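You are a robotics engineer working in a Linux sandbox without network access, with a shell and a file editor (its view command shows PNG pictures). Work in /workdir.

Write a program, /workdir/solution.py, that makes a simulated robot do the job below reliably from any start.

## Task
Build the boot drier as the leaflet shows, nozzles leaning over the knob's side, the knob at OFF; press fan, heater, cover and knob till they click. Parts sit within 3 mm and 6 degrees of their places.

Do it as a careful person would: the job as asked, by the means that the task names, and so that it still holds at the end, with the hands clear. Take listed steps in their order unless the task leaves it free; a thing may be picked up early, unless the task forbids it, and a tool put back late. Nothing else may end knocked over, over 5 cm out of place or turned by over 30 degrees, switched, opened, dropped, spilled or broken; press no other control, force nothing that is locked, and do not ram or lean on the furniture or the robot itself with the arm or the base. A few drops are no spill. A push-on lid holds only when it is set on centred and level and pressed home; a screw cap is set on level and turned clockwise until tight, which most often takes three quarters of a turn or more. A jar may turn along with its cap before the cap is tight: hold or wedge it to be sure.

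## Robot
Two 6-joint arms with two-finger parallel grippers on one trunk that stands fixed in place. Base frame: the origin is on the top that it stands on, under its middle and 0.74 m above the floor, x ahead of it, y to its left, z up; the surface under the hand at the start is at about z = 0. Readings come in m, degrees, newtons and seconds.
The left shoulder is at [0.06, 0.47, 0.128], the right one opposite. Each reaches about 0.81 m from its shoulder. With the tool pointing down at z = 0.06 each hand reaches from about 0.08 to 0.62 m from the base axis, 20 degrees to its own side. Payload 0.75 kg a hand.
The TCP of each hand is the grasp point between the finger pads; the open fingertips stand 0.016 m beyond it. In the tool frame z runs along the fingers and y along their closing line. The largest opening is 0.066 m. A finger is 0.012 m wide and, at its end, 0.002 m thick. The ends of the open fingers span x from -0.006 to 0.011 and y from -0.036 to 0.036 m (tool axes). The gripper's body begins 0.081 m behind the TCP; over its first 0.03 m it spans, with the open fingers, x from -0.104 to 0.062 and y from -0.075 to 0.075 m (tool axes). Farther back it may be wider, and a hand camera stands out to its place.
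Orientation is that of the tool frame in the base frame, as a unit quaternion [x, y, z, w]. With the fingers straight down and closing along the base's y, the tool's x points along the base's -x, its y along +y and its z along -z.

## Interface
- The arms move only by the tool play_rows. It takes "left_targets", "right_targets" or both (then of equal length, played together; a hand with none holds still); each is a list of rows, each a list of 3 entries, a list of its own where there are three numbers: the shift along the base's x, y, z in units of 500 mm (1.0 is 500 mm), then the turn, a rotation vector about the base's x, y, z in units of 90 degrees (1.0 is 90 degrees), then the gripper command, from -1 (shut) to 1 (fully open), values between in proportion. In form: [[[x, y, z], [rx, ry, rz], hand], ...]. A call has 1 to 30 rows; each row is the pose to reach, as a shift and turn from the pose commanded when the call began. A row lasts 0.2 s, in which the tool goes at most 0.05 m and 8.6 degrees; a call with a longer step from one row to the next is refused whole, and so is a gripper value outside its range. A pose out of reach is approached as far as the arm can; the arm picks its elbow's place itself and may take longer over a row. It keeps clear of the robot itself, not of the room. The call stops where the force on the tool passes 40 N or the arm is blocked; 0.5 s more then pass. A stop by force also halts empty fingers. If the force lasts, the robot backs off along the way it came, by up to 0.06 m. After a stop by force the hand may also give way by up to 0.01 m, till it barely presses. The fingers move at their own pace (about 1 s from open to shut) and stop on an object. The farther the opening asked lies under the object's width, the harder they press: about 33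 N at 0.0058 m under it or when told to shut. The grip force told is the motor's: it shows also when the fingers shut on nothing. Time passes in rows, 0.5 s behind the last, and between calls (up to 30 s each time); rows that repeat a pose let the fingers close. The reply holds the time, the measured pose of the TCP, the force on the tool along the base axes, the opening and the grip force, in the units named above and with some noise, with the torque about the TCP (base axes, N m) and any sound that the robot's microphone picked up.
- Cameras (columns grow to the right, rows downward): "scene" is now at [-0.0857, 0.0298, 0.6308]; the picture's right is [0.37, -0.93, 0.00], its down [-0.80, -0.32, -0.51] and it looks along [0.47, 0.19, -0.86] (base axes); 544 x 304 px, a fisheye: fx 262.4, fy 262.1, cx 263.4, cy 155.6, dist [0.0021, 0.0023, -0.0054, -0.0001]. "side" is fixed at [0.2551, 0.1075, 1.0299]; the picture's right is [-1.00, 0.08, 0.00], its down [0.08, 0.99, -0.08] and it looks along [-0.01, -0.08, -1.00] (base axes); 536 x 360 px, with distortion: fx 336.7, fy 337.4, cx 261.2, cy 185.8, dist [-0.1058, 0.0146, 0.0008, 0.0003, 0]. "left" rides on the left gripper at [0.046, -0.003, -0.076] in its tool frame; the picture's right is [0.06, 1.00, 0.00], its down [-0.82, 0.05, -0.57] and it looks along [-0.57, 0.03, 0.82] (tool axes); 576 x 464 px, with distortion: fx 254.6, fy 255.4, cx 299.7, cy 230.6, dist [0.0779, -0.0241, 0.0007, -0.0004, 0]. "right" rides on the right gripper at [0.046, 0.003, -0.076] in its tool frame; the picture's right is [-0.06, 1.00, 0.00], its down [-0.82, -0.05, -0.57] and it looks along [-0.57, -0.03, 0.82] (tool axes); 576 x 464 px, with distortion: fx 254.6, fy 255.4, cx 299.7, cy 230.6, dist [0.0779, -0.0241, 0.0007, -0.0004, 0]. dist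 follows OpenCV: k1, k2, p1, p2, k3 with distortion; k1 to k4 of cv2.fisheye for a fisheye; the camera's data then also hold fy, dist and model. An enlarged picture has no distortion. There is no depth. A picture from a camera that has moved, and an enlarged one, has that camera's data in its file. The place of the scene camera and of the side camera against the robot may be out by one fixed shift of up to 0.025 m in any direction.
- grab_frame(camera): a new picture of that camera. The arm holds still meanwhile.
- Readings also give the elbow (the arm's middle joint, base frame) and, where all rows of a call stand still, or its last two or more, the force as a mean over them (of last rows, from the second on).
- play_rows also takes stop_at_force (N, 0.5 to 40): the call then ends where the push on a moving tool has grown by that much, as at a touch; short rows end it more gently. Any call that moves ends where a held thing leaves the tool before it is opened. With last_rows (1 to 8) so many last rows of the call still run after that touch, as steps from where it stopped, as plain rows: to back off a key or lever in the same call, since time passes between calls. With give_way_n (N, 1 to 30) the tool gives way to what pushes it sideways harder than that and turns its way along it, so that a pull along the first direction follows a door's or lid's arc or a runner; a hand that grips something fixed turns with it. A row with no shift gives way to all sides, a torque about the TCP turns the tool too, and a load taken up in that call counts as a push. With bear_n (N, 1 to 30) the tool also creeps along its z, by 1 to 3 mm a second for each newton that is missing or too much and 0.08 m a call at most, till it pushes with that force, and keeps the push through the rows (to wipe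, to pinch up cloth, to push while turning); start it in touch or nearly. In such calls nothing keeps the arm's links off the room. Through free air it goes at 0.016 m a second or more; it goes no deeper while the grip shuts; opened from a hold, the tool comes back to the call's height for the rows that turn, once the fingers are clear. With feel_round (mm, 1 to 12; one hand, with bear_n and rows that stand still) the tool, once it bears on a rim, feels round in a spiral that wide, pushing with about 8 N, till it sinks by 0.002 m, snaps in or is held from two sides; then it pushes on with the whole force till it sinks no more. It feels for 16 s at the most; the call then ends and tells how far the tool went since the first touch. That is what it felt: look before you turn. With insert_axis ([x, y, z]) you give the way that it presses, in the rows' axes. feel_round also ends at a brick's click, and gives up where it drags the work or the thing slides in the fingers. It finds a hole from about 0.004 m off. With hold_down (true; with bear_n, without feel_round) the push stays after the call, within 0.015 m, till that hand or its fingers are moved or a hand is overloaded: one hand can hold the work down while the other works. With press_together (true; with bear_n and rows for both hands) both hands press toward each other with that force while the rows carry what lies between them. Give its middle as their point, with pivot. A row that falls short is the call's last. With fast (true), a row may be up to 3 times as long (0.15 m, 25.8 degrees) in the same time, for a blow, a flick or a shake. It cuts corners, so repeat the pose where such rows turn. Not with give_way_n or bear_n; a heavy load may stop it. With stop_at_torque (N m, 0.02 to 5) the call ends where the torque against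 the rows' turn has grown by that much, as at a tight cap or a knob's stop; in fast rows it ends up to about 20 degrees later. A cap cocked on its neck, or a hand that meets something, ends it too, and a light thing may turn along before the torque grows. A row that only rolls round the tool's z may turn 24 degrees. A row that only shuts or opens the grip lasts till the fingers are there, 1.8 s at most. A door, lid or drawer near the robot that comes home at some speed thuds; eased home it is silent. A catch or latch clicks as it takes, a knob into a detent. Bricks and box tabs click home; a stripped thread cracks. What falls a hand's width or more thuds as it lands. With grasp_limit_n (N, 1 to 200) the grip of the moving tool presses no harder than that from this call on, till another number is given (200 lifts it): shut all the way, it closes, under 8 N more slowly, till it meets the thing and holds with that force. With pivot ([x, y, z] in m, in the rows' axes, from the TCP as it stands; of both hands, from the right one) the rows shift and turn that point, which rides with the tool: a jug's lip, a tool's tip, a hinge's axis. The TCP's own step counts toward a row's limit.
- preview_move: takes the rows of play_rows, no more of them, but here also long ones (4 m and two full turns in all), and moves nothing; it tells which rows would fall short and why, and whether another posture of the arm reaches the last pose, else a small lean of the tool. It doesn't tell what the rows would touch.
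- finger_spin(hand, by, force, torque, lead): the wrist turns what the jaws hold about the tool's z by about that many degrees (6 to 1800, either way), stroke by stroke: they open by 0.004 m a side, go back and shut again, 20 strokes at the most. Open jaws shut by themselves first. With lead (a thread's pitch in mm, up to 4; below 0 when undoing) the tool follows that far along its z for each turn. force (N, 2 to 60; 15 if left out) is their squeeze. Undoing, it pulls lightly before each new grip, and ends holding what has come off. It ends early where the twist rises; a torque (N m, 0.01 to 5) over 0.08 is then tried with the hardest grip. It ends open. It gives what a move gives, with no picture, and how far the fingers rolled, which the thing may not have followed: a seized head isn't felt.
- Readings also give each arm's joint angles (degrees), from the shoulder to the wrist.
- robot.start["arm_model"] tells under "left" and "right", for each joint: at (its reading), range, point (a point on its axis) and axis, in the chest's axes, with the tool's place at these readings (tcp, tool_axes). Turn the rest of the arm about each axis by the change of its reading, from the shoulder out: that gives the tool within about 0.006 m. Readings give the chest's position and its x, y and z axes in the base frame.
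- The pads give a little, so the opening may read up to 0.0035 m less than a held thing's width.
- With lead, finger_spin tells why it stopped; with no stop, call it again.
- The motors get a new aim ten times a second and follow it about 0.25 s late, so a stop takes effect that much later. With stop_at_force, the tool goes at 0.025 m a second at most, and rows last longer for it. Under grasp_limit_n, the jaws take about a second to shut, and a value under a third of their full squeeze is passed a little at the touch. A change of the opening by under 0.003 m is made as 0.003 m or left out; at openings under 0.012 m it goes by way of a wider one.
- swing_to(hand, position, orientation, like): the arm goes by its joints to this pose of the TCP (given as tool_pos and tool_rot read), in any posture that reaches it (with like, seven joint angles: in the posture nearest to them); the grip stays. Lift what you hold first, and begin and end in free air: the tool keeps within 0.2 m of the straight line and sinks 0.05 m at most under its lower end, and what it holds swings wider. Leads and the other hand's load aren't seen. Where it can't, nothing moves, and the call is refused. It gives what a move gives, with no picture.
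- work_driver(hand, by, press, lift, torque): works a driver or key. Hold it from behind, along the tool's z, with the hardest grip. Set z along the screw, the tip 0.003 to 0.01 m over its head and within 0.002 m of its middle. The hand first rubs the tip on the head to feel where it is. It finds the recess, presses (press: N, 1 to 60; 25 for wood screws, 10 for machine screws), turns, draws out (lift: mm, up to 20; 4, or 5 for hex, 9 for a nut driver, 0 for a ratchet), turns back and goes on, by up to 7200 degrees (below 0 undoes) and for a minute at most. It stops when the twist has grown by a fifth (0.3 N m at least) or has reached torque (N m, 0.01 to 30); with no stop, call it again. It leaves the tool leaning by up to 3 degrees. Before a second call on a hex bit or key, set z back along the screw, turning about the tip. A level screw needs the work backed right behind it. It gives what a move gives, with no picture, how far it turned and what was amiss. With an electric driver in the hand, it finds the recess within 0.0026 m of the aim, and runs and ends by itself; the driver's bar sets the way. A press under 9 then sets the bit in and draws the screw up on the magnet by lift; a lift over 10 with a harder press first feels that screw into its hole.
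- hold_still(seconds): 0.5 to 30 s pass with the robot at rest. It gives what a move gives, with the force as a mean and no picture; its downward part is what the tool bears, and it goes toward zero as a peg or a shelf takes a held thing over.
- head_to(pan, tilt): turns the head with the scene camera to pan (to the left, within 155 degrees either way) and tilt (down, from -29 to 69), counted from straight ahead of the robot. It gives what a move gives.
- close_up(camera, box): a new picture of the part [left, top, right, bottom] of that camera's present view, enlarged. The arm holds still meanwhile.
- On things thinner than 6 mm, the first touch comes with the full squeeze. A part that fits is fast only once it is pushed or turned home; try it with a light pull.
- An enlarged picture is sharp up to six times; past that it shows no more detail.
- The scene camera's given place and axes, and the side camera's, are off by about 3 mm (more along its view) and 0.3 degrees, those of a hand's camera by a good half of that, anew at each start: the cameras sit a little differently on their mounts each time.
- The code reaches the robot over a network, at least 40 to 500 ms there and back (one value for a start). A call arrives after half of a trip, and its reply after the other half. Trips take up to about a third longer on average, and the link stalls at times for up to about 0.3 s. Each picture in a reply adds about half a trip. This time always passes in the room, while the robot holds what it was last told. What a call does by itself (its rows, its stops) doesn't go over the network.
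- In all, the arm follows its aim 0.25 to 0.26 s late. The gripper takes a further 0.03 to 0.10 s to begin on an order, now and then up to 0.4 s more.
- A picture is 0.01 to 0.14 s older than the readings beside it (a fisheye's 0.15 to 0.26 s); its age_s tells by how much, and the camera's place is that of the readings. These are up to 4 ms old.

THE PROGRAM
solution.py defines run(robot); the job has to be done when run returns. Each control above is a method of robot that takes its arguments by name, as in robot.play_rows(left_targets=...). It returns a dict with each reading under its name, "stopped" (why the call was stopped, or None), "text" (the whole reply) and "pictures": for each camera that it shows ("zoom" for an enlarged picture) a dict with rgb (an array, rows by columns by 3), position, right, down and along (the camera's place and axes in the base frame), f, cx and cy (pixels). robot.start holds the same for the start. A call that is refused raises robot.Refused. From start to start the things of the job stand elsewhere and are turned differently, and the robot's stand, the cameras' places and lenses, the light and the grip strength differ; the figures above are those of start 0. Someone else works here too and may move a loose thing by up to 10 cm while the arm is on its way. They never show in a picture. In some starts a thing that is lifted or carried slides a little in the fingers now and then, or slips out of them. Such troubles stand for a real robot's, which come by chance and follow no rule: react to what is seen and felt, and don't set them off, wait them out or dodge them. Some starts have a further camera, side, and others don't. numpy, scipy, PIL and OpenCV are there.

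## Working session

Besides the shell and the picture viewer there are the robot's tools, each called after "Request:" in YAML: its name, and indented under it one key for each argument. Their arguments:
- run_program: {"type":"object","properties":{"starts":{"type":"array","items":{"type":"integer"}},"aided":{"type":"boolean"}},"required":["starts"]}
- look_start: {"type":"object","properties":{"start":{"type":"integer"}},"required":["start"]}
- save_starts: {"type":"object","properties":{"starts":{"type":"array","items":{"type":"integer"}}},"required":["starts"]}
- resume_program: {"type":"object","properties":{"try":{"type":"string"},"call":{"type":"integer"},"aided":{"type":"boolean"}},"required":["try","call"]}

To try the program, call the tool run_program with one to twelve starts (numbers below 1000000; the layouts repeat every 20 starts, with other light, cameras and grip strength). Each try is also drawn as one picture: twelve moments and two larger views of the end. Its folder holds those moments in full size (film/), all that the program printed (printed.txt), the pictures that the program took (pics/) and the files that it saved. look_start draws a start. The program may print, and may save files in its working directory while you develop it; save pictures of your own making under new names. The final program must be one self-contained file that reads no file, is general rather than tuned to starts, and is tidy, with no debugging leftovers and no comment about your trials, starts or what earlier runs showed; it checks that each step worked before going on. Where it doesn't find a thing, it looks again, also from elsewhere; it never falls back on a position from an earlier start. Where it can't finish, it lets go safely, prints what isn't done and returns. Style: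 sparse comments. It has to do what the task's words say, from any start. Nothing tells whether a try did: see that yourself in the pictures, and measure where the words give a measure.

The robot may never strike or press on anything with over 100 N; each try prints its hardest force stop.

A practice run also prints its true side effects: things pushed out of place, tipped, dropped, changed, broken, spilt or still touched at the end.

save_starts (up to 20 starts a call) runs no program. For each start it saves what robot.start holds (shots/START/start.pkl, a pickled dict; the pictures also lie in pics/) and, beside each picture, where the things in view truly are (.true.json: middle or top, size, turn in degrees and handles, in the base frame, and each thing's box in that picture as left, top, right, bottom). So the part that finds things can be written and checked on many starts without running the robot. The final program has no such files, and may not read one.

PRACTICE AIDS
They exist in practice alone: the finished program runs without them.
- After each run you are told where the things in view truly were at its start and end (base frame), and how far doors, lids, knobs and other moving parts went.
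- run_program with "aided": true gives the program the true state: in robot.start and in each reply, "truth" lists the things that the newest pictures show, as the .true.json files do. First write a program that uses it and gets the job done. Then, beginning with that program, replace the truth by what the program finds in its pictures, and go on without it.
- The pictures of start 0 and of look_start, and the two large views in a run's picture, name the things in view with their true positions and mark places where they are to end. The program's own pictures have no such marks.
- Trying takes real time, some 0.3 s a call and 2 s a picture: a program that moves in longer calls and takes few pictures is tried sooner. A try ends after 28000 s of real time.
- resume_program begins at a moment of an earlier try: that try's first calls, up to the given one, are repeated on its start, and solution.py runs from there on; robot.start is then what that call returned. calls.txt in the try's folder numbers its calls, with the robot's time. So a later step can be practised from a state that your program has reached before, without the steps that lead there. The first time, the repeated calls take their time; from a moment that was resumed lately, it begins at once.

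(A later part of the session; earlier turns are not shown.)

View /workdir/start0/pics/000_scene.png

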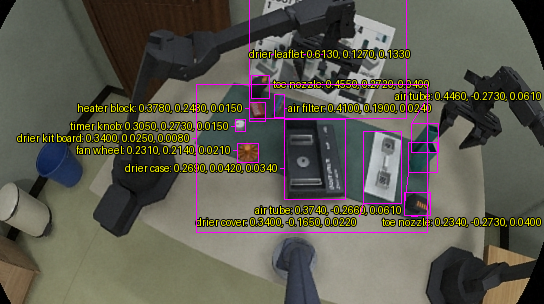

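View /workdir/v/leaf.png

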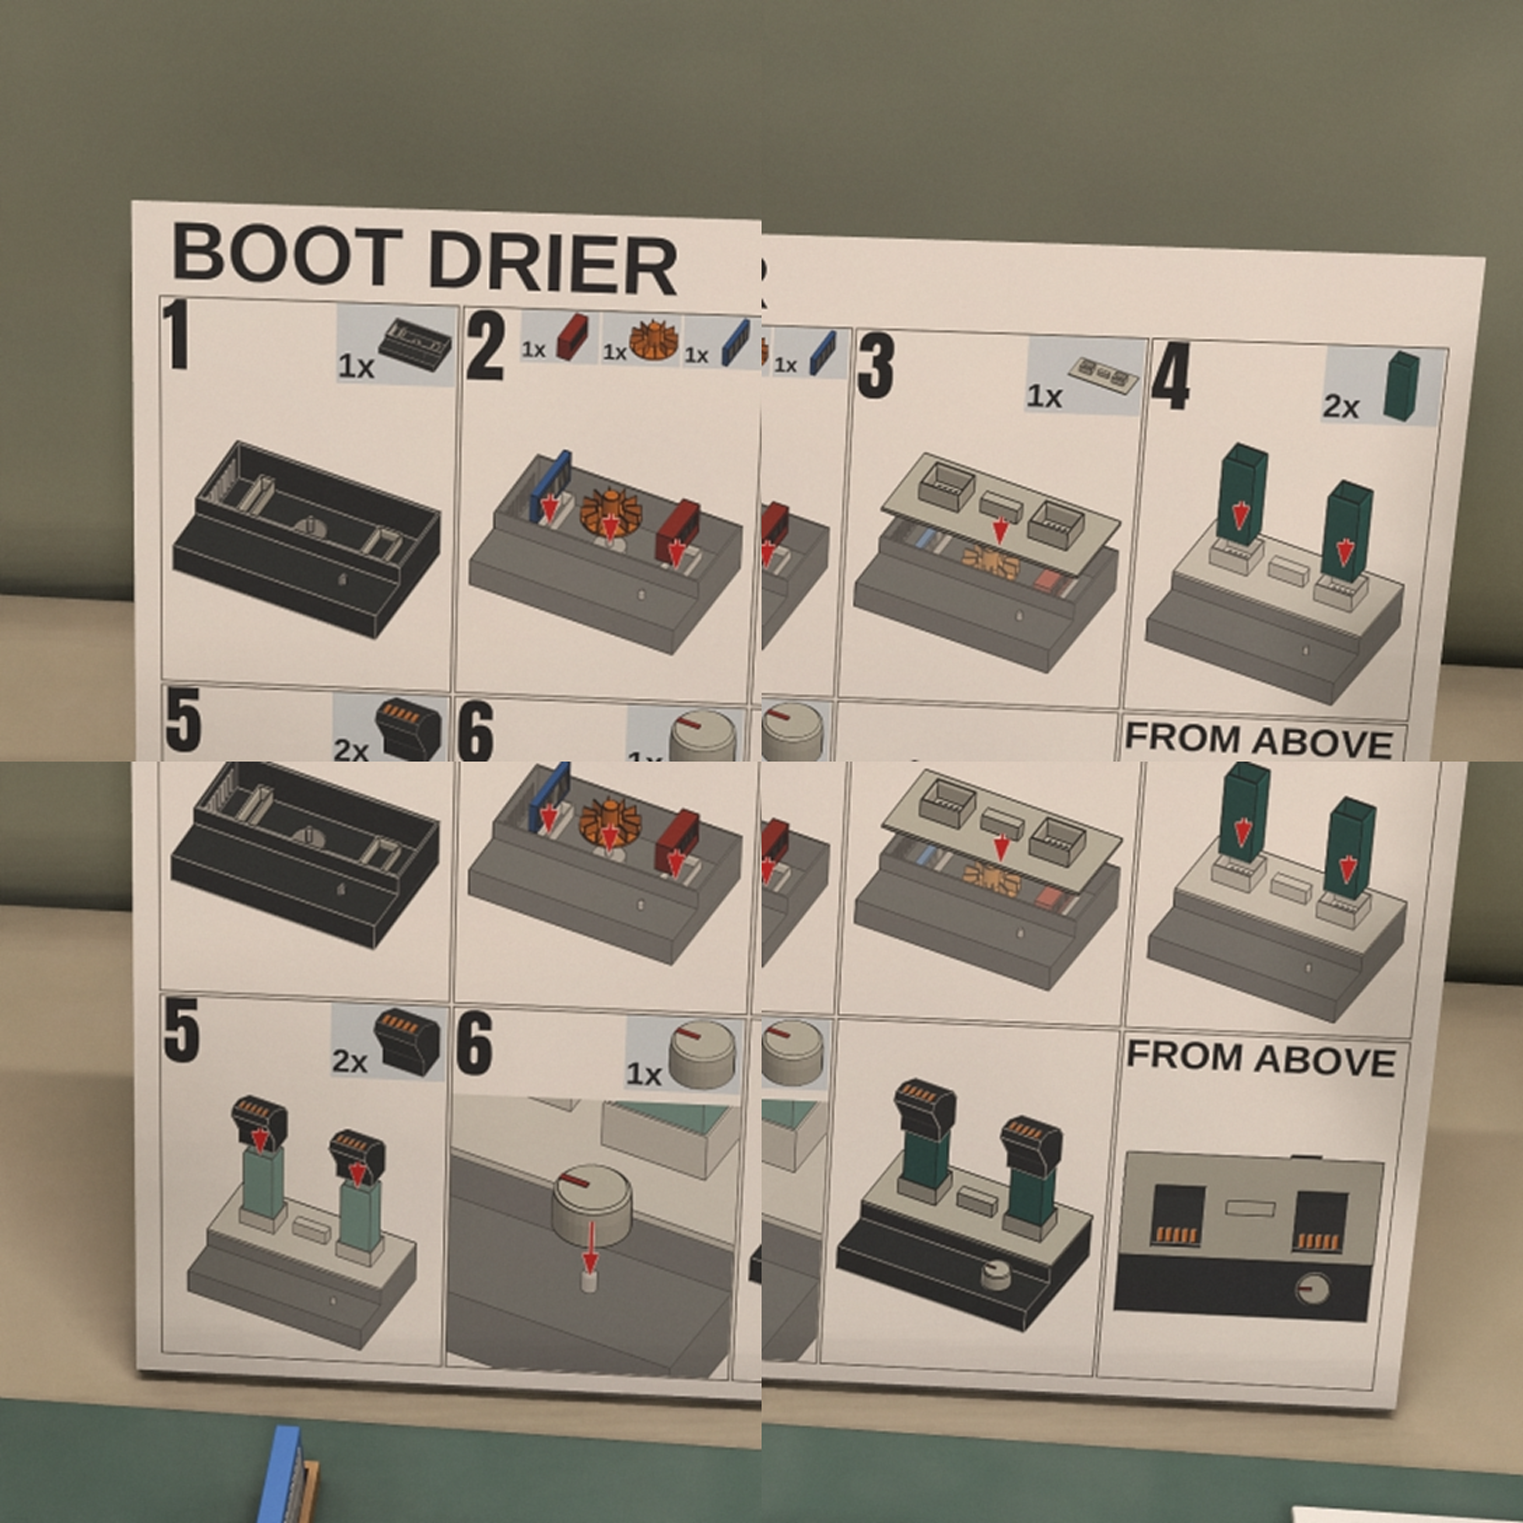

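```bash
cd /workdir && cat mont.py && cat solution.py | tail -45 && ls runs/004_start10/pics | head -80 && cat shots/0/pics/000_scene.true.json | head -60
```

```text
import sys,cv2,numpy as np,os
def mont(files,out,cols=3,size=540,gamma=0.75):
    ims=[]
    for f in files:
        im=cv2.imread(f) if isinstance(f,str) else f
        s=size/max(im.shape[:2]); im=cv2.resize(im,None,fx=s,fy=s,interpolation=cv2.INTER_AREA if s<1 else cv2.INTER_CUBIC)
        im=(255*(im/255.)**gamma).astype(np.uint8)
        if isinstance(f,str): cv2.putText(im,os.path.basename(f)[:-4],(4,16),0,.5,(0,255,255),1)
        ims.append(im)
    H=max(i.shape[0] for i in ims); W=max(i.shape[1] for i in ims)
    o=np.zeros((H*((len(ims)+cols-1)//cols),W*min(cols,len(ims)),3),np.uint8)
    for k,i in enumerate(ims): o[k//cols*H:k//cols*H+i.shape[0],k%cols*W:k%cols*W+i.shape[1]]=i
    cv2.imwrite(out,o)
if __name__=='__main__': mont(sys.argv[4:],sys.argv[1],int(sys.argv[2]),int(sys.argv[3]))
        H,W=p['rgb'].shape[:2]
        b=[max(0,b[0]),max(0,b[1]),min(W,b[2]),min(H,b[3])]
        r=s.r.close_up(camera=c,box=[int(x) for x in b]); r['tag']=tag; r['cam']=c; r['state']=s.last; s.log.append(r); return r['pictures']['zoom']
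def save(n,p): cv2.imwrite(n+'.png',p['rgb'][:,:,::-1])
def look_pose(X,dist,yaw,elev):
    # tool pose whose camera looks at X from azimuth yaw (camera behind), elevation elev; aim 22 deg above the axis
    R=rz(yaw)@ry(180+(elev-77))
    d=rz(yaw)@np.array([np.cos(np.radians(elev)),0,-np.sin(np.radians(elev))])
    return TT(R,np.array(X)-d*dist-R@[0.046,0,-0.076])
def run(robot):
    t0=time.time(); rng=np.random.default_rng(0)
    b=Bot(robot)
    b.goj('right',down([0.25,-0.45,0.28]))
    robot.head_to(pan=15,tilt=45)
    z=np.array([0.3,-0.95,0]); z/=np.linalg.norm(z); P=np.array([.25,.05,.35]); los=P-[-.06,0,.65]; los-=z*(los@z); los/=np.linalg.norm(los)
    for g in(1,-1):
      for roll in((0,90) if g>0 else (90,0)):
        x=los if roll==0 else np.cross(z,los)
        T=TT(np.c_[x,np.cross(z,x),z],P)
        if ik('left',T) is None: T=T@TT(rz(180))
        b.goj('left',T,g=g,hold=5)
        p=b.grab('scene'); save('g_%d_%d_a'%(g,roll),b.zoom('scene',p,P-z*.04,40,'grip')); 
        if g>0: save('g_%d_%d_b'%(g,roll),b.zoom('scene',p,P-z*.12,105,'grip'))
        if roll==0: save('g_%d_hand'%g,b.box('left',[0,0,576,464],robot.start['pictures']['left'],'griphand'))
    c=np.array([.335,.025,.04])
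    for h,s in(('left',-1),('right',1)):
        b.goj(h,down([.3,-.15*s,.22]),g=1)
        n=0
        while n<16:
            P=look_pose(c+rng.uniform(-1,1,3)*[.03,.05,0],rng.uniform(.19,.26),s*60+rng.uniform(-150,150),rng.uniform(50,95))
            P=P@TT(rx(rng.uniform(-20,20)))
            q=ik(h,P)
            if q is None or q[2]<30 or P[2,3]<.12 or (P[:3,3]-P[:3,2]*.2)[0]>.42: continue
            b.goj(h,P); b.box(h,[0,0,576,464],robot.start['pictures'][h],'cal'); n+=1
            if n%4==0:
                for sg in(1,-1):
                    b.goj(h,fk(h,q+sg*np.array([3,-3,-3,4,4,4]))); b.goj(h,P); b.box(h,[0,0,576,464],robot.start['pictures'][h],'cal')
        P=down([.3,-.08*s,.14],s*50); b.goj(h,P); q=ik(h,P)
        for k in list(range(1,9))+list(range(7,-9,-1))+list(range(-7,1)):
            b.rows(h,[fk(h,q+k*.25*np.array([1,1,1,2,2,2]))],hold=0)['tag']='step'
        for k in range(3):
            b.rows(h,[b.cmd[h]],hold=9)['tag']='step'
        b.goj(h,down([.25,-.45*s,.28]))
    print(time.time()-t0)
    pickle.dump(b.log,open('log.pkl','wb'))
000_left.json
000_left.png
000_right.json
000_right.png
000_scene.json
000_scene.png
000_side.json
000_side.png
006_zoom.json
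006_zoom.png
011_zoom.json
011_zoom.png
016_zoom.json
016_zoom.png
021_zoom.json
021_zoom.png
026_zoom.json
026_zoom.png
031_zoom.json
031_zoom.png
035_zoom.json
035_zoom.png
040_zoom.json
040_zoom.png
045_zoom.json
045_zoom.png
050_zoom.json
050_zoom.png
055_zoom.json
055_zoom.png
060_zoom.json
060_zoom.png
066_zoom.json
066_zoom.png
072_zoom.json
072_zoom.png
078_zoom.json
078_zoom.png
083_zoom.json
083_zoom.png
088_zoom.json
088_zoom.png
093_zoom.json
093_zoom.png
098_zoom.json
098_zoom.png
102_zoom.json
102_zoom.png
107_zoom.json
107_zoom.png
112_zoom.json
112_zoom.png
118_zoom.json
118_zoom.png
126_zoom.json
126_zoom.png
130_zoom.json
130_zoom.png
135_zoom.json
135_zoom.png
139_zoom.json
139_zoom.png
144_zoom.json
144_zoom.png
148_zoom.json
148_zoom.png
153_zoom.json
153_zoom.png
157_zoom.json
157_zoom.png
162_zoom.json
162_zoom.png
166_zoom.json
166_zoom.png
171_zoom.json
171_zoom.png
{"time_s": 0.0, "things": [{"name": "drier case", "centre": [0.269, 0.042, 0.034], "size": [0.216, 0.147, 0.055], "yaw": 23.0, "tilt": 0, "foot_top_z": [0.006, 0.061], "box": [284, 119, 345, 199]}, {"name": "air filter", "centre": [0.41, 0.19, 0.024], "size": [0.008, 0.072, 0.035], "yaw": -90.0, "tilt": 0, "foot_top_z": [0.006, 0.041], "box": [274, 94, 284, 117]}, {"name": "air tube", "centre": [0.446, -0.273, 0.061], "size": [0.036, 0.028, 0.11], "yaw": 100.0, "tilt": 0, "foot_top_z": [0.006, 0.116], "box": [411, 123, 438, 152]}, {"name": "toe nozzle", "centre": [0.455, 0.272, 0.04], "size": [0.043, 0.056, 0.068], "yaw": 17.0, "tilt": 0, "foot_top_z": [0.006, 0.074], "box": [251, 75, 269, 98]}, {"name": "air tube", "centre": [0.374, -0.266, 0.061], "size": [0.036, 0.028, 0.11], "yaw": -155.0, "tilt": 0, "foot_top_z": [0.006, 0.116], "box": [408, 142, 437, 172]}, {"name": "toe nozzle",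 "centre": [0.234, -0.273, 0.04], "size": [0.043, 0.056, 0.068], "yaw": -96.0, "tilt": 0, "foot_top_z": [0.006, 0.074], "box": [404, 192, 430, 215]}, {"name": "fan wheel", "centre": [0.231, 0.214, 0.021], "size": [0.058, 0.058, 0.029], "yaw": 120.0, "tilt": 0, "foot_top_z": [0.006, 0.035], "box": [237, 143, 258, 162]}, {"name": "heater block", "centre": [0.378, 0.248, 0.015], "size": [0.018, 0.056, 0.034], "yaw": -178.0, "tilt": 90, "foot_top_z": [0.006, 0.024], "box": [249, 102, 265, 121]}, {"name": "drier cover", "centre": [0.34, -0.165, 0.022], "size": [0.216, 0.092, 0.032], "yaw": 0.0, "tilt": 0, "foot_top_z": [0.006, 0.039], "box": [363, 131, 401, 203]}, {"name": "timer knob", "centre": [0.305, 0.273, 0.015], "size": [0.03, 0.03, 0.018], "yaw": -54.0, "tilt": 0, "foot_top_z": [0.006, 0.025], "box": [235, 119, 245, 131]}, {"name": "drier kit board", "centre": [0.34, 0.025, 0.008], "size": [0.7, 0.27, 0.016], "yaw": -90.0, "tilt": 0, "foot_top_z": [0.0, 0.016], "box": [196, 84, 427, 232]}, {"name": "drier leaflet", "centre": [0.613, 0.127, 0.133], "size": [0.42, 0.193, 0.265], "yaw": -94.0, "tilt": 0, "foot_top_z": [0.0, 0.265], "box": [249, -8, 406, 118]}]}
```

```bash
cd /workdir && python3 mont.py v/a.png 4 400 $(ls runs/004_start10/pics/*zoom.png | sed -n '1~2p' | head -16) && python3 -c "
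import pickle
L=pickle.load(open('runs/004_start10/log.pkl','rb'))
for r in L[:8]:
    print({k:(v if k not in('pictures','state','cmd') else '..') for k,v in r.items()})
    print()
" | cut -c1-2500 | head -20
```

```text
{'stopped': None, 'text': "clock: 2.9\nleft_tool_pos: [0.3417, 0.0839, 0.2265]\nleft_tool_rot: [0.003, 1.0, 0.007, -0.005]\nleft_ft_force: [0.6, -1.0, 1.8]\nleft_ft_torque: [0.1, 0.02, 0.0]\nleft_finger_gap: 0.066\nleft_finger_force: 0.2\nleft_joint angles: [53.8, 26.4, 0.0, 52.8, 0.1, 101.8, 53.5]\nleft_elbow: [0.1699, 0.3192, 0.37]\nright_tool_pos: [0.2514, -0.4502, 0.2855]\nright_tool_rot: [0.002, 1.0, 0.004, 0.002]\nright_ft_force: [2.7, 0.8, 1.6]\nright_ft_torque: [-0.05, -0.12, -0.03]\nright_finger_gap: 0.066\nright_finger_force: 0.2\nright_joint angles: [5.5, -30.4, 0.0, 107.2, 0.5, 103.0, 5.7]\nright_elbow: [-0.0399, -0.48, 0.4169]\nright joints allow a turn about the tool's z of: [170.0, -180.0]\nchest position: [0.0001, 0.0, 0.128]\nchest axes: [[1.0, 0.0, 0.0], [0.0, 1.0, 0.0], [0.0, 0.0, 1.0]]\nhead pan, tilt: [-10.5, 45.5]", 'clock': 2.9, 'left_tool_pos': [0.3417, 0.0839, 0.2265], 'left_tool_rot': [0.003, 1.0, 0.007, -0.005], 'left_ft_force': [0.6, -1.0, 1.8], 'left_ft_torque': [0.1, 0.02, 0.0], 'left_finger_gap': 0.066, 'left_finger_force': 0.2, 'left_joint angles': [53.8, 26.4, 0.0, 52.8, 0.1, 101.8, 53.5], 'left_elbow': [0.1699, 0.3192, 0.37], 'right_tool_pos': [0.2514, -0.4502, 0.2855], 'right_tool_rot': [0.002, 1.0, 0.004, 0.002], 'right_ft_force': [2.7, 0.8, 1.6], 'right_ft_torque': [-0.05, -0.12, -0.03], 'right_finger_gap': 0.066, 'right_finger_force': 0.2, 'right_joint angles': [5.5, -30.4, 0.0, 107.2, 0.5, 103.0, 5.7], 'right_elbow': [-0.0399, -0.48, 0.4169], "right joints allow a turn about the tool's z of": [170.0, -180.0], 'chest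 position': [0.0001, 0.0, 0.128], 'chest axes': [[1.0, 0.0, 0.0], [0.0, 1.0, 0.0], [0.0, 0.0, 1.0]], 'head pan, tilt': [-10.5, 45.5], 'truth': [{'name': 'drier case', 'centre': [0.32, 0.025, 0.034], 'size': [0.216, 0.147, 0.055], 'yaw': -90.0, 'tilt': 0, 'foot_top_z': [0.006, 0.061]}, {'name': 'air filter', 'centre': [0.41, 0.19, 0.024], 'size': [0.008, 0.072, 0.035], 'yaw': -90.0, 'tilt': 0, 'foot_top_z': [0.006, 0.041]}, {'name': 'air tube', 'centre': [0.254, -0.285, 0.061], 'size': [0.036, 0.028, 0.11], 'yaw': 5.0, 'tilt': 0, 'foot_top_z': [0.006, 0.116]}, {'name': 'toe nozzle', 'centre': [0.339, 0.326, 0.04], 'size': [0.043, 0.056, 0.068], 'yaw': 27.0, 'tilt': 0, 'foot_top_z': [0.006, 0.074]}, {'name': 'air tube', 'centre': [0.132, -0.203, 0.014], 'size': [0.036, 0.028, 0.11], 'yaw': -69.0, 'tilt': 90, 'foot_top_z': [0.0, 0.028]}, {'name': 'toe nozzle', 'centre': [0.164, -0.016, 0.018], 'size': [0.043, 

{'stopped': None, 'text': "clock: 4.0\nleft_tool_pos: [0.3417, 0.0839, 0.2265]\nleft_tool_rot: [0.003, 1.0, 0.007, -0.005]\nleft_ft_force: [1.9, -1.4, 1.5]\nleft_mean force: [1.29, -1.69, 1.2]\nleft_ft_torque: [0.11, 0.01, 0.01]\nleft_finger_gap: 0.066\nleft_finger_force: 0.1\nleft_joint angles: [53.8, 26.4, 0.0, 52.8, 0.1, 101.8, 53.5]\nleft_elbow: [0.1699, 0.3192, 0.37]\nright_tool_pos: [0.2512, -0.4502, 0.2853]\nright_tool_rot: [0.002, 1.0, 0.004, 0.001]\nright_ft_force: [3.2, 0.0, 3.0]\nright_mean force: [2.74, 0.52, 1.8]\nright_ft_torque: [-0.04, -0.11, -0.01]\nright_finger_gap: 0.066\nright_finger_force: 0.0\nright_joint angles: [5.5, -30.4, 0.0, 107.2, 0.5, 103.0, 5.7]\nright_elbow: [-0.0399, -0.48, 0.4169]\nleft joints allow a turn about the tool's z of: [220.0, -120.0]\nchest position: [0.0001, 0.0, 0.128]\nchest axes: [[1.0, 0.0, 0.0], [0.0, 1.0, 0.0], [0.0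, 0.0, 1.0]]\nhead pan, tilt: [-10.5, 45.5]", 'clock': 4.0, 'left_tool_pos': [0.3417, 0.0839, 0.2265], 'left_tool_rot': [0.003, 1.0, 0.007, -0.005], 'left_ft_force': [1.9, -1.4, 1.5], 'left_mean force': [1.29, -1.69, 1.2], 'left_ft_torque': [0.11, 0.01, 0.01], 'left_finger_gap': 0.066, 'left_finger_force': 0.1, 'left_joint angles': [53.8, 26.4, 0.0, 52.8, 0.1, 101.8, 53.5], 'left_elbow': [0.1699, 0.3192, 0.37], 'right_tool_pos': [0.2512, -0.4502, 0.2853], 'right_tool_rot': [0.002, 1.0, 0.004, 0.001], 'right_ft_force': [3.2, 0.0, 3.0], 'right_mean force': [2.74, 0.52, 1.8], 'right_ft_torque': [-0.04, -0.11, -0.01], 'right_finger_gap': 0.066, 'right_finger_force': 0.0, 'right_joint angles': [5.5, -30.4, 0.0, 107.2, 0.5, 103.0, 5.7], 'right_elbow': [-0.0399, -0.48, 0.4169], "left joints allow a turn about the tool's z of": [220.0, -120.0], 'chest position': [0.0001, 0.0, 0.128], 'chest axes': [[1.0, 0.0, 0.0], [0.0, 1.0, 0.0], [0.0, 0.0, 1.0]], 'head pan, tilt': [-10.5, 45.5], 'truth': [{'name': 'drier case', 'centre': [0.32, 0.025, 0.034], 'size': [0.216, 0.147, 0.055], 'yaw': -90.0, 'tilt': 0, 'foot_top_z': [0.006, 0.061]}, {'name': 'air filter', 'centre': [0.41, 0.19, 0.024], 'size': [0.008, 0.072, 0.035], 'yaw': -90.0, 'tilt': 0, 'foot_top_z': [0.006, 0.041]}, {'name': 'air tube', 'centre': [0.254, -0.285, 0.061], 'size': [0.036, 0.028, 0.11], 'yaw': 5.0, 'tilt': 0, 'foot_top_z': [0.006, 0.116]}, {'name': 'toe nozzle', 'centre': [0.339, 0.326, 0.04], 'size': [0.043, 0.056, 0.068], 'yaw': 27.0, 'tilt': 0, 'foot_top_z': [0.006, 0.074]}, {'name': 'air tube', 'centre': [0.132, -0.203, 0.014], 'siz

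{'stopped': None, 'text': "clock: 6.4\nleft_tool_pos: [0.3237, 0.0215, 0.1539]\nleft_tool_rot: [0.498, 0.867, 0.009, -0.03]\nleft_ft_force: [-4.5, 6.6, -2.7]\nleft_ft_torque: [-0.09, -0.09, 0.02]\nleft_finger_gap: 0.066\nleft_finger_force: 0.1\nleft_joint angles: [59.2, 38.6, 0.0, 46.0, 0.8, 98.9, -0.5]\nleft_elbow: [0.1801, 0.2691, 0.3249]\nright_tool_pos: [0.2509, -0.4502, 0.2851]\nright_tool_rot: [0.002, 1.0, 0.004, 0.001]\nright_ft_force: [2.4, -0.2, 0.6]\nright_ft_torque: [0.02, -0.06, 0.01]\nright_finger_gap: 0.066\nright_finger_force: 0.1\nright_joint angles: [5.5, -30.4, 0.0, 107.3, 0.5, 103.0, 5.7]\nright_elbow: [-0.0399, -0.48, 0.4169]\nleft joints allow a turn about the tool's z of: [170.0, -170.0]\nchest position: [0.0001, 0.0, 0.128]\nchest axes: [[1.0, 0.0, 0.0], [0.0, 1.0, 0.0], [0.0, 0.0, 1.0]]\nhead pan, tilt: [-10.5, 45.5]", 'clock': 6.4, 'left_tool_pos': [0.3237, 0.0215, 0.1539], 'left_tool_rot': [0.498, 0.867, 0.009, -0.03], 'left_ft_force': [-4.5, 6.6, -2.7], 'left_ft_torque': [-0.09, -0.09, 0.02], 'left_finger_gap': 0.066, 'left_finger_force': 0.1, 'left_joint angles': [59.2, 38.6, 0.0, 46.0, 0.8, 98.9, -0.5], 'left_elbow': [0.1801, 0.2691, 0.3249], 'right_tool_pos': [0.2509, -0.4502, 0.2851], 'right_tool_rot': [0.002, 1.0, 0.004, 0.001], 'right_ft_force': [2.4, -0.2, 0.6], 'right_ft_torque': [0.02, -0.06, 0.01], 'right_finger_gap': 0.066, 'right_finger_force': 0.1, 'right_joint angles': [5.5, -30.4, 0.0, 107.3, 0.5, 103.0, 5.7], 'right_elbow': [-0.0399, -0.48, 0.4169], "left joints allow a turn about the tool's z of": [170.0, -170.0], 'chest position': [0.0001, 0.0, 0.128], 'chest axes': [[1.0, 0.0, 0.0], [0.0, 1.0, 0.0], [0.0, 0.0, 1.0]], 'head pan, tilt': [-10.5, 45.5], 'truth': [{'name': 'drier case', 'centre': [0.32, 0.025, 0.034], 'size': [0.216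, 0.147, 0.055], 'yaw': -90.0, 'tilt': 0, 'foot_top_z': [0.006, 0.061]}, {'name': 'air filter', 'centre': [0.41, 0.19, 0.024], 'size': [0.008, 0.072, 0.035], 'yaw': -90.0, 'tilt': 0, 'foot_top_z': [0.006, 0.041]}, {'name': 'air tube', 'centre': [0.254, -0.285, 0.061], 'size': [0.036, 0.028, 0.11], 'yaw': 5.0, 'tilt': 0, 'foot_top_z': [0.006, 0.116]}, {'name': 'toe nozzle', 'centre': [0.339, 0.326, 0.04], 'size': [0.043, 0.056, 0.068], 'yaw': 27.0, 'tilt': 0, 'foot_top_z': [0.006, 0.074]}, {'name': 'air tube', 'centre': [0.132, -0.203, 0.014], 'size': [0.036, 0.028, 0.11], 'yaw': -69.0, 'tilt': 90, 'foot_top_z': [0.0, 0.028]}, {'name': 'toe nozzle', 'centre': [0.164, -0.016, 0.018], 'size'

{'stopped': None, 'text': "clock: 7.7\nleft_tool_pos: [0.3238, 0.0213, 0.1539]\nleft_tool_rot: [0.498, 0.867, 0.008, -0.03]\nleft_ft_force: [-4.3, 6.4, -1.8]\nleft_mean force: [-3.84, 6.8, -2.24]\nleft_ft_torque: [-0.07, -0.06, 0.01]\nleft_finger_gap: 0.066\nleft_finger_force: 0.1\nleft_joint angles: [59.2, 38.7, 0.0, 45.9, 0.8, 98.9, -0.5]\nleft_elbow: [0.1801, 0.2691, 0.3249]\nright_tool_pos: [0.2508, -0.45, 0.285]\nright_tool_rot: [0.002, 1.0, 0.005, 0.0]\nright_ft_force: [2.0, -0.3, 0.6]\nright_mean force: [2.11, 0.51, 1.4]\nright_ft_torque: [0.04, -0.08, 0.01]\nright_finger_gap: 0.066\nright_finger_force: 0.1\nright_joint angles: [5.5, -30.4, 0.0, 107.3, 0.5, 103.1, 5.7]\nright_elbow: [-0.0399, -0.48, 0.4169]\nleft joints allow a turn about the tool's z of: [170.0, -170.0]\nchest position: [0.0001, 0.0, 0.128]\nchest axes: [[1.0, 0.0, 0.0], [0.0, 1.0, 0.0], [0.0, 0.0, 1.0]]\nhead pan, tilt: [-10.5, 45.5]", 'clock': 7.7, 'left_tool_pos': [0.3238, 0.0213, 0.1539], 'left_tool_rot': [0.498, 0.867, 0.008, -0.03], 'left_ft_force': [-4.3, 6.4, -1.8], 'left_mean force': [-3.84, 6.8, -2.24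], 'left_ft_torque': [-0.07, -0.06, 0.01], 'left_finger_gap': 0.066, 'left_finger_force': 0.1, 'left_joint angles': [59.2, 38.7, 0.0, 45.9, 0.8, 98.9, -0.5], 'left_elbow': [0.1801, 0.2691, 0.3249], 'right_tool_pos': [0.2508, -0.45, 0.285], 'right_tool_rot': [0.002, 1.0, 0.005, 0.0], 'right_ft_force': [2.0, -0.3, 0.6], 'right_mean force': [2.11, 0.51, 1.4], 'right_ft_torque': [0.04, -0.08, 0.01], 'right_finger_gap': 0.066, 'right_finger_force': 0.1, 'right_joint angles': [5.5, -30.4, 0.0, 107.3, 0.5, 103.1, 5.7], 'right_elbow': [-0.0399, -0.48, 0.4169], "left joints allow a turn about the tool's z of": [170.0, -170.0], 'chest position': [0.0001, 0.0, 0.128], 'chest axes': [[1.0, 0.0, 0.0], [0.0, 1.0, 0.0], [0.0, 0.0, 1.0]], 'head pan, tilt': [-10.5, 45.5], 'truth': [{'name': 'drier case', 'centre': [0.32, 0.025, 0.034], 'size': [0.216, 0.147, 0.055], 'yaw': -90.0, 'tilt': 0, 'foot_top_z': [0.006, 0.061]}, {'name': 'air filter', 'centre': [0.41, 0.19, 0.024], 'size': [0.008, 0.072, 0.035], 'yaw': -90.0, 'tilt': 0, 'foot_top_z': [0.006, 0.041]}, {'name': 'air tube', 'centre': [0.254, -0.285, 0.061], 'size': [0.036, 0.028, 0.11], 'yaw': 5.0, 'tilt': 0, 'foot_top_z': [0.006, 0.116]}, {'name': 'toe nozzle', 'centre': [0.339, 0.326, 0.04], 'size': [0.043, 0.056, 0.068], 'yaw': 27.0, 'tilt': 0, 'foot_top_z': [0.006, 0.074]}, {'name': 'air tube', 'centre': [0.132, -0.203, 0.014], 'siz

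{'stopped': None, 'text': '1.42 times; it has an f, cx and cy of its own', '1.42 times; it has an f, cx and cy of its own': '', 'truth': [{'name': 'drier case', 'centre': [0.32, 0.025, 0.034], 'size': [0.216, 0.147, 0.055], 'yaw': -90.0, 'tilt': 0, 'foot_top_z': [0.006, 0.061]}, {'name': 'air filter', 'centre': [0.41, 0.19, 0.024], 'size': [0.008, 0.072, 0.035], 'yaw': -90.0, 'tilt': 0, 'foot_top_z': [0.006, 0.041]}, {'name': 'air tube', 'centre': [0.254, -0.285, 0.061], 'size': [0.036, 0.028, 0.11], 'yaw': 5.0, 'tilt': 0, 'foot_top_z': [0.006, 0.116]}, {'name': 'toe nozzle', 'centre': [0.339, 0.326, 0.04], 'size': [0.043, 0.056, 0.068], 'yaw': 27.0, 'tilt': 0, 'foot_top_z': [0.006, 0.074]}, {'name': 'air tube', 'centre': [0.132, -0.203, 0.014], 'size': [0.036, 0.028, 0.11], 'yaw': -69.0, 'tilt': 90, 'foot_top_z': [0.0, 0.028]}, {'name': 'toe nozzle', 'centre': [0.164, -0.016, 0.018], 'size': [0.043, 0.056, 0.068], 'yaw': -60.0, 'tilt': 70, 'foot_top_z': [-0.019, 0.056]}, {'name': 'fan wheel', 'centre': [0.314, 0.249, 0.021], 'size': [0.058, 0.058, 0.029], 'yaw': -179.0, 'tilt': 0, 'foot_top_z': [0.006, 0.035]}, {'name': 'heater block', 'centre': [0.41, 0.25, 0.023], 'size': [0.018, 0.056, 0.034], 'yaw': -90.0, 'tilt': 0, 'foot_top_z': [0.006, 0.04]}, {'name': 'drier cover', 'centre': [0.34, -0.165, 0.022], 'size': [0.216, 0.092, 0.032], 'yaw': 0.0, 'tilt': 0, 'foot_top_z': [0.006, 0.039]}, {'name': 'timer knob', 'centre': [0.223, 0.286, 0.015], 'size': [0.03, 0.03, 0.018], 'yaw': 27.0, 'tilt': 0, 'foot_top_z': [0.006, 0.025]}, {'name': 'drier kit board', 'centre': [0.34, 0.025, 0.008], 'size': [0.7, 0.27, 0.016], 'yaw': -90.0, 'tilt': 0, 'foot_top_z': [0.0, 0.016]}, {'name': 'drier leaflet', 'centre': [0.618, 0.048, 0.133], 'size': [0.42, 0.193, 0.265], 'yaw': -90.0, 'tilt':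 0, 'foot_top_z': [0.0, 0.265]}], 'pictures': '..', 'tag': 'case', 'cam': 'left', 'state': '..'}

{'stopped': None, 'text': "clock: 9.1\nleft_tool_pos: [0.3238, 0.0212, 0.1539]\nleft_tool_rot: [0.498, 0.867, 0.008, -0.03]\nleft_ft_force: [-3.5, 5.2, -2.0]\nleft_mean force: [-3.43, 6.1, -1.9]\nleft_ft_torque: [-0.05, -0.08, 0.05]\nleft_finger_gap: 0.066\nleft_finger_force: 0.0\nleft_joint angles: [59.2, 38.7, 0.0, 45.9, 0.8, 98.9, -0.5]\nleft_elbow: [0.1801, 0.2691, 0.3249]\nright_tool_pos: [0.2506, -0.4501, 0.2849]\nright_tool_rot: [0.002, 1.0, 0.005, 0.0]\nright_ft_force: [1.5, 0.9, 0.7]\nright_mean force: [2.19, 0.46, 1.22]\nright_ft_torque: [-0.02, -0.07, 0.0]\nright_finger_gap: 0.066\nright_finger_force: 0.1\nright_joint angles: [5.5, -30.4, 0.0, 107.4, 0.5, 103.1, 5.7]\nright_elbow: [-0.0399, -0.48, 0.4169]\nleft joints allow a turn about the tool's z of: [170.0, -170.0]\nchest position: [0.0001, 0.0, 0.128]\nchest axes: [[1.0, 0.0, 0.0], [0.0, 1.0, 0.0], [0.0, 0.0, 1.0]]\nhead pan, tilt: [-10.5, 45.5]", 'clock': 9.1, 'left_tool_pos': [0.3238, 0.0212, 0.1539], 'left_tool_rot': [0.498, 0.867, 0.008, -0.03], 'left_ft_force': [-3.5, 5.2, -2.0], 'left_mean force': [-3.43, 6.1, -1.9], 'left_ft_torque': [-0.05, -0.08, 0.05], 'left_finger_gap': 0.066, 'left_finger_force': 0.0, 'left_joint angles': [59.2, 38.7, 0.0, 45.9, 0.8, 98.9, -0.5], 'left_elbow': [0.1801, 0.2691, 0.3249], 'right_tool_pos': [0.2506, -0.4501, 0.2849], 'right_tool_rot': [0.002, 1.0, 0.005, 0.0], 'right_ft_force': [1.5, 0.9, 0.7], 'right_mean force': [2.19, 0.46, 1.22], 'right_ft_torque': [-0.02, -0.07, 0.0], 'right_finger_gap': 0.066, 'right_finger_force': 0.1, 'right_joint angles': [5.5, -30.4, 0.0, 107.4, 0.5, 103.1, 5.7], 'right_elbow': [-0.0399, -0.48, 0.4169], "left joints allow a turn about the tool's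 z of": [170.0, -170.0], 'chest position': [0.0001, 0.0, 0.128], 'chest axes': [[1.0, 0.0, 0.0], [0.0, 1.0, 0.0], [0.0, 0.0, 1.0]], 'head pan, tilt': [-10.5, 45.5], 'truth': [{'name': 'drier case', 'centre': [0.32, 0.025, 0.034], 'size': [0.216, 0.147, 0.055], 'yaw': -90.0, 'tilt': 0, 'foot_top_z': [0.006, 0.061]}, {'name': 'air filter', 'centre': [0.41, 0.19, 0.024], 'size': [0.008, 0.072, 0.035], 'yaw': -90.0, 'tilt': 0, 'foot_top_z': [0.006, 0.041]}, {'name': 'air tube', 'centre': [0.254, -0.285, 0.061], 'size': [0.036, 0.028, 0.11], 'yaw': 5.0, 'tilt': 0, 'foot_top_z': [0.006, 0.116]}, {'name': 'toe nozzle', 'centre': [0.339, 0.326, 0.04], 'size': [0.043, 0.056, 0.068], 'yaw': 27.0, 'tilt': 0, 'foot_top_z': [0.006, 0.074]}, {'name': 'air tube', 'centre': [0.132, -0.203, 0.014], 

{'stopped': None, 'text': "clock: 11.8\nleft_tool_pos: [0.2863, 0.0257, 0.1395]\nleft_tool_rot: [0.003, 0.989, 0.008, 0.146]\nleft_ft_force: [2.5, -6.3, 1.3]\nleft_ft_torque: [0.12, 0.06, 0.09]\nleft_finger_gap: 0.066\nleft_finger_force: 0.1\nleft_joint angles: [69.3, 25.1, 0.0, 73.3, -16.4, 76.9, 72.0]\nleft_elbow: [0.124, 0.2999, 0.3739]\nright_tool_pos: [0.2504, -0.4501, 0.2847]\nright_tool_rot: [0.002, 1.0, 0.005, 0.0]\nright_ft_force: [2.0, 0.7, 0.6]\nright_ft_torque: [0.0, -0.05, -0.01]\nright_finger_gap: 0.066\nright_finger_force: 0.0\nright_joint angles: [5.5, -30.5, 0.0, 107.4, 0.5, 103.1, 5.7]\nright_elbow: [-0.0399, -0.48, 0.4169]\nleft joints allow a turn about the tool's z of: [240.0, -100.0]\nchest position: [0.0001, 0.0, 0.128]\nchest axes: [[1.0, 0.0, 0.0], [0.0, 1.0, 0.0], [0.0, 0.0, 1.0]]\nhead pan, tilt: [-10.5, 45.5]", 'clock': 11.8, 'left_tool_pos': [0.2863, 0.0257, 0.1395], 'left_tool_rot': [0.003, 0.989, 0.008, 0.146], 'left_ft_force': [2.5, -6.3, 1.3], 'left_ft_torque':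 [0.12, 0.06, 0.09], 'left_finger_gap': 0.066, 'left_finger_force': 0.1, 'left_joint angles': [69.3, 25.1, 0.0, 73.3, -16.4, 76.9, 72.0], 'left_elbow': [0.124, 0.2999, 0.3739], 'right_tool_pos': [0.2504, -0.4501, 0.2847], 'right_tool_rot': [0.002, 1.0, 0.005, 0.0], 'right_ft_force': [2.0, 0.7, 0.6], 'right_ft_torque': [0.0, -0.05, -0.01], 'right_finger_gap': 0.066, 'right_finger_force': 0.0, 'right_joint angles': [5.5, -30.5, 0.0, 107.4, 0.5, 103.1, 5.7], 'right_elbow': [-0.0399, -0.48, 0.4169], "left joints allow a turn about the tool's z of": [240.0, -100.0], 'chest position': [0.0001, 0.0, 0.128], 'chest axes': [[1.0, 0.0, 0.0], [0.0, 1.0, 0.0], [0.0, 0.0, 1.0]], 'head pan, tilt': [-10.5, 45.5], 'truth': [{'name': 'drier case', 'centre': [0.32, 0.025, 0.034], 'size': [0.216, 0.147, 0.055], 'yaw': -90.0, 'tilt': 0, 'foot_top_z': [0.006, 0.061]}, {'name': 'air filter', 'centre': [0.41, 0.19, 0.024], 'size': [0.008, 0.072, 0.035], 'yaw': -90.0, 'tilt': 0, 'foot_top_z': [0.006, 0.041]}, {'name': 'air tube', 'centre': [0.254, -0.285, 0.061], 'size': [0.036, 0.028, 0.11], 'yaw': 5.0, 'tilt': 0, 'foot_top_z': [0.006, 0.116]}, {'name': 'toe nozzle', 'centre': [0.339, 0.326, 0.04], 'size': [0.043, 0.056, 0.068], 'yaw': 27.0, 'tilt': 0, 'foot_top_z': [0.006, 0.074]}, {'name': 'air tube', 'centre': [0.132, -0.203, 0.014], 'size': [0.036, 0.028, 0.11], 'yaw': -69.0, 'tilt': 90, 'foot_top_z': [0.0, 0.028]}, {'name': 'toe nozzle', 'centre': [0.164, -0.016, 0.018], 'size': [0.043

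{'stopped': None, 'text': "clock: 13.1\nleft_tool_pos: [0.2862, 0.026, 0.1394]\nleft_tool_rot: [0.003, 0.989, 0.008, 0.146]\nleft_ft_force: [2.9, -7.7, 0.8]\nleft_mean force: [2.59, -6.88, 0.56]\nleft_ft_torque: [0.09, 0.08, 0.04]\nleft_finger_gap: 0.066\nleft_finger_force: 0.1\nleft_joint angles: [69.3, 25.0, 0.0, 73.4, -16.4, 76.8, 72.0]\nleft_elbow: [0.124, 0.3008, 0.3751]\nright_tool_pos: [0.2503, -0.4501, 0.2847]\nright_tool_rot: [0.002, 1.0, 0.005, 0.0]\nright_ft_force: [1.2, 0.5, 0.2]\nright_mean force: [1.43, 0.42, 1.05]\nright_ft_torque: [-0.03, -0.06, -0.03]\nright_finger_gap: 0.066\nright_finger_force: 0.1\nright_joint angles: [5.5, -30.5, 0.0, 107.4, 0.5, 103.1, 5.7]\nright_elbow: [-0.0399, -0.48, 0.4169]\nleft joints allow a turn about the tool's z of: [240.0, -100.0]\nchest position: [0.0001, 0.0, 0.128]\nchest axes: [[1.0, 0.0, 0.0], [0.0, 1.0, 0.0], [0.0, 0.0, 1.0]]\nhead pan, tilt: [-10.5, 45.5]", 'clock': 13.1, 'left_tool_pos': [0.2862, 0.026, 0.1394], 'left_tool_rot': [0.003, 0.989, 0.008, 0.146], 'left_ft_force': [2.9, -7.7, 0.8], 'left_mean force': [2.59, -6.88, 0.56], 'left_ft_torque': [0.09, 0.08, 0.04], 'left_finger_gap': 0.066, 'left_finger_force': 0.1, 'left_joint angles': [69.3, 25.0, 0.0, 73.4, -16.4, 76.8, 72.0], 'left_elbow': [0.124, 0.3008, 0.3751], 'right_tool_pos': [0.2503, -0.4501, 0.2847], 'right_tool_rot': [0.002, 1.0, 0.005, 0.0], 'right_ft_force': [1.2, 0.5, 0.2], 'right_mean force': [1.43, 0.42, 1.05], 'right_ft_torque': [-0.03, -0.06, -0.03], 'right_finger_gap': 0.066, 'right_finger_force': 0.1, 'right_joint angles': [5.5, -30.5, 0.0, 107.4, 0.5, 103.1, 5.7], 'right_elbow': [-0.0399, -0.48, 0.4169], "left joints allow a turn about the tool's z of": [240.0, -100.0], 'chest position': [0.0001, 0.0, 0.128], 'chest axes': [[1.0, 0.0, 0.0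], [0.0, 1.0, 0.0], [0.0, 0.0, 1.0]], 'head pan, tilt': [-10.5, 45.5], 'truth': [{'name': 'drier case', 'centre': [0.32, 0.025, 0.034], 'size': [0.216, 0.147, 0.055], 'yaw': -90.0, 'tilt': 0, 'foot_top_z': [0.006, 0.061]}, {'name': 'air filter', 'centre': [0.41, 0.19, 0.024], 'size': [0.008, 0.072, 0.035], 'yaw': -90.0, 'tilt': 0, 'foot_top_z': [0.006, 0.041]}, {'name': 'air tube', 'centre': [0.254, -0.285, 0.061], 'size': [0.036, 0.028, 0.11], 'yaw': 5.0, 'tilt': 0, 'foot_top_z': [0.006, 0.116]}, {'name': 'toe nozzle', 'centre': [0.339, 0.326, 0.04], 'size': [0.043, 0.056, 0.068], 'yaw': 27.0, 'tilt': 0, 'foot_top_z': [0.006, 0.074]}, {'name': 'air tube', 'centre': [0.132, -0.203, 0.014]
```

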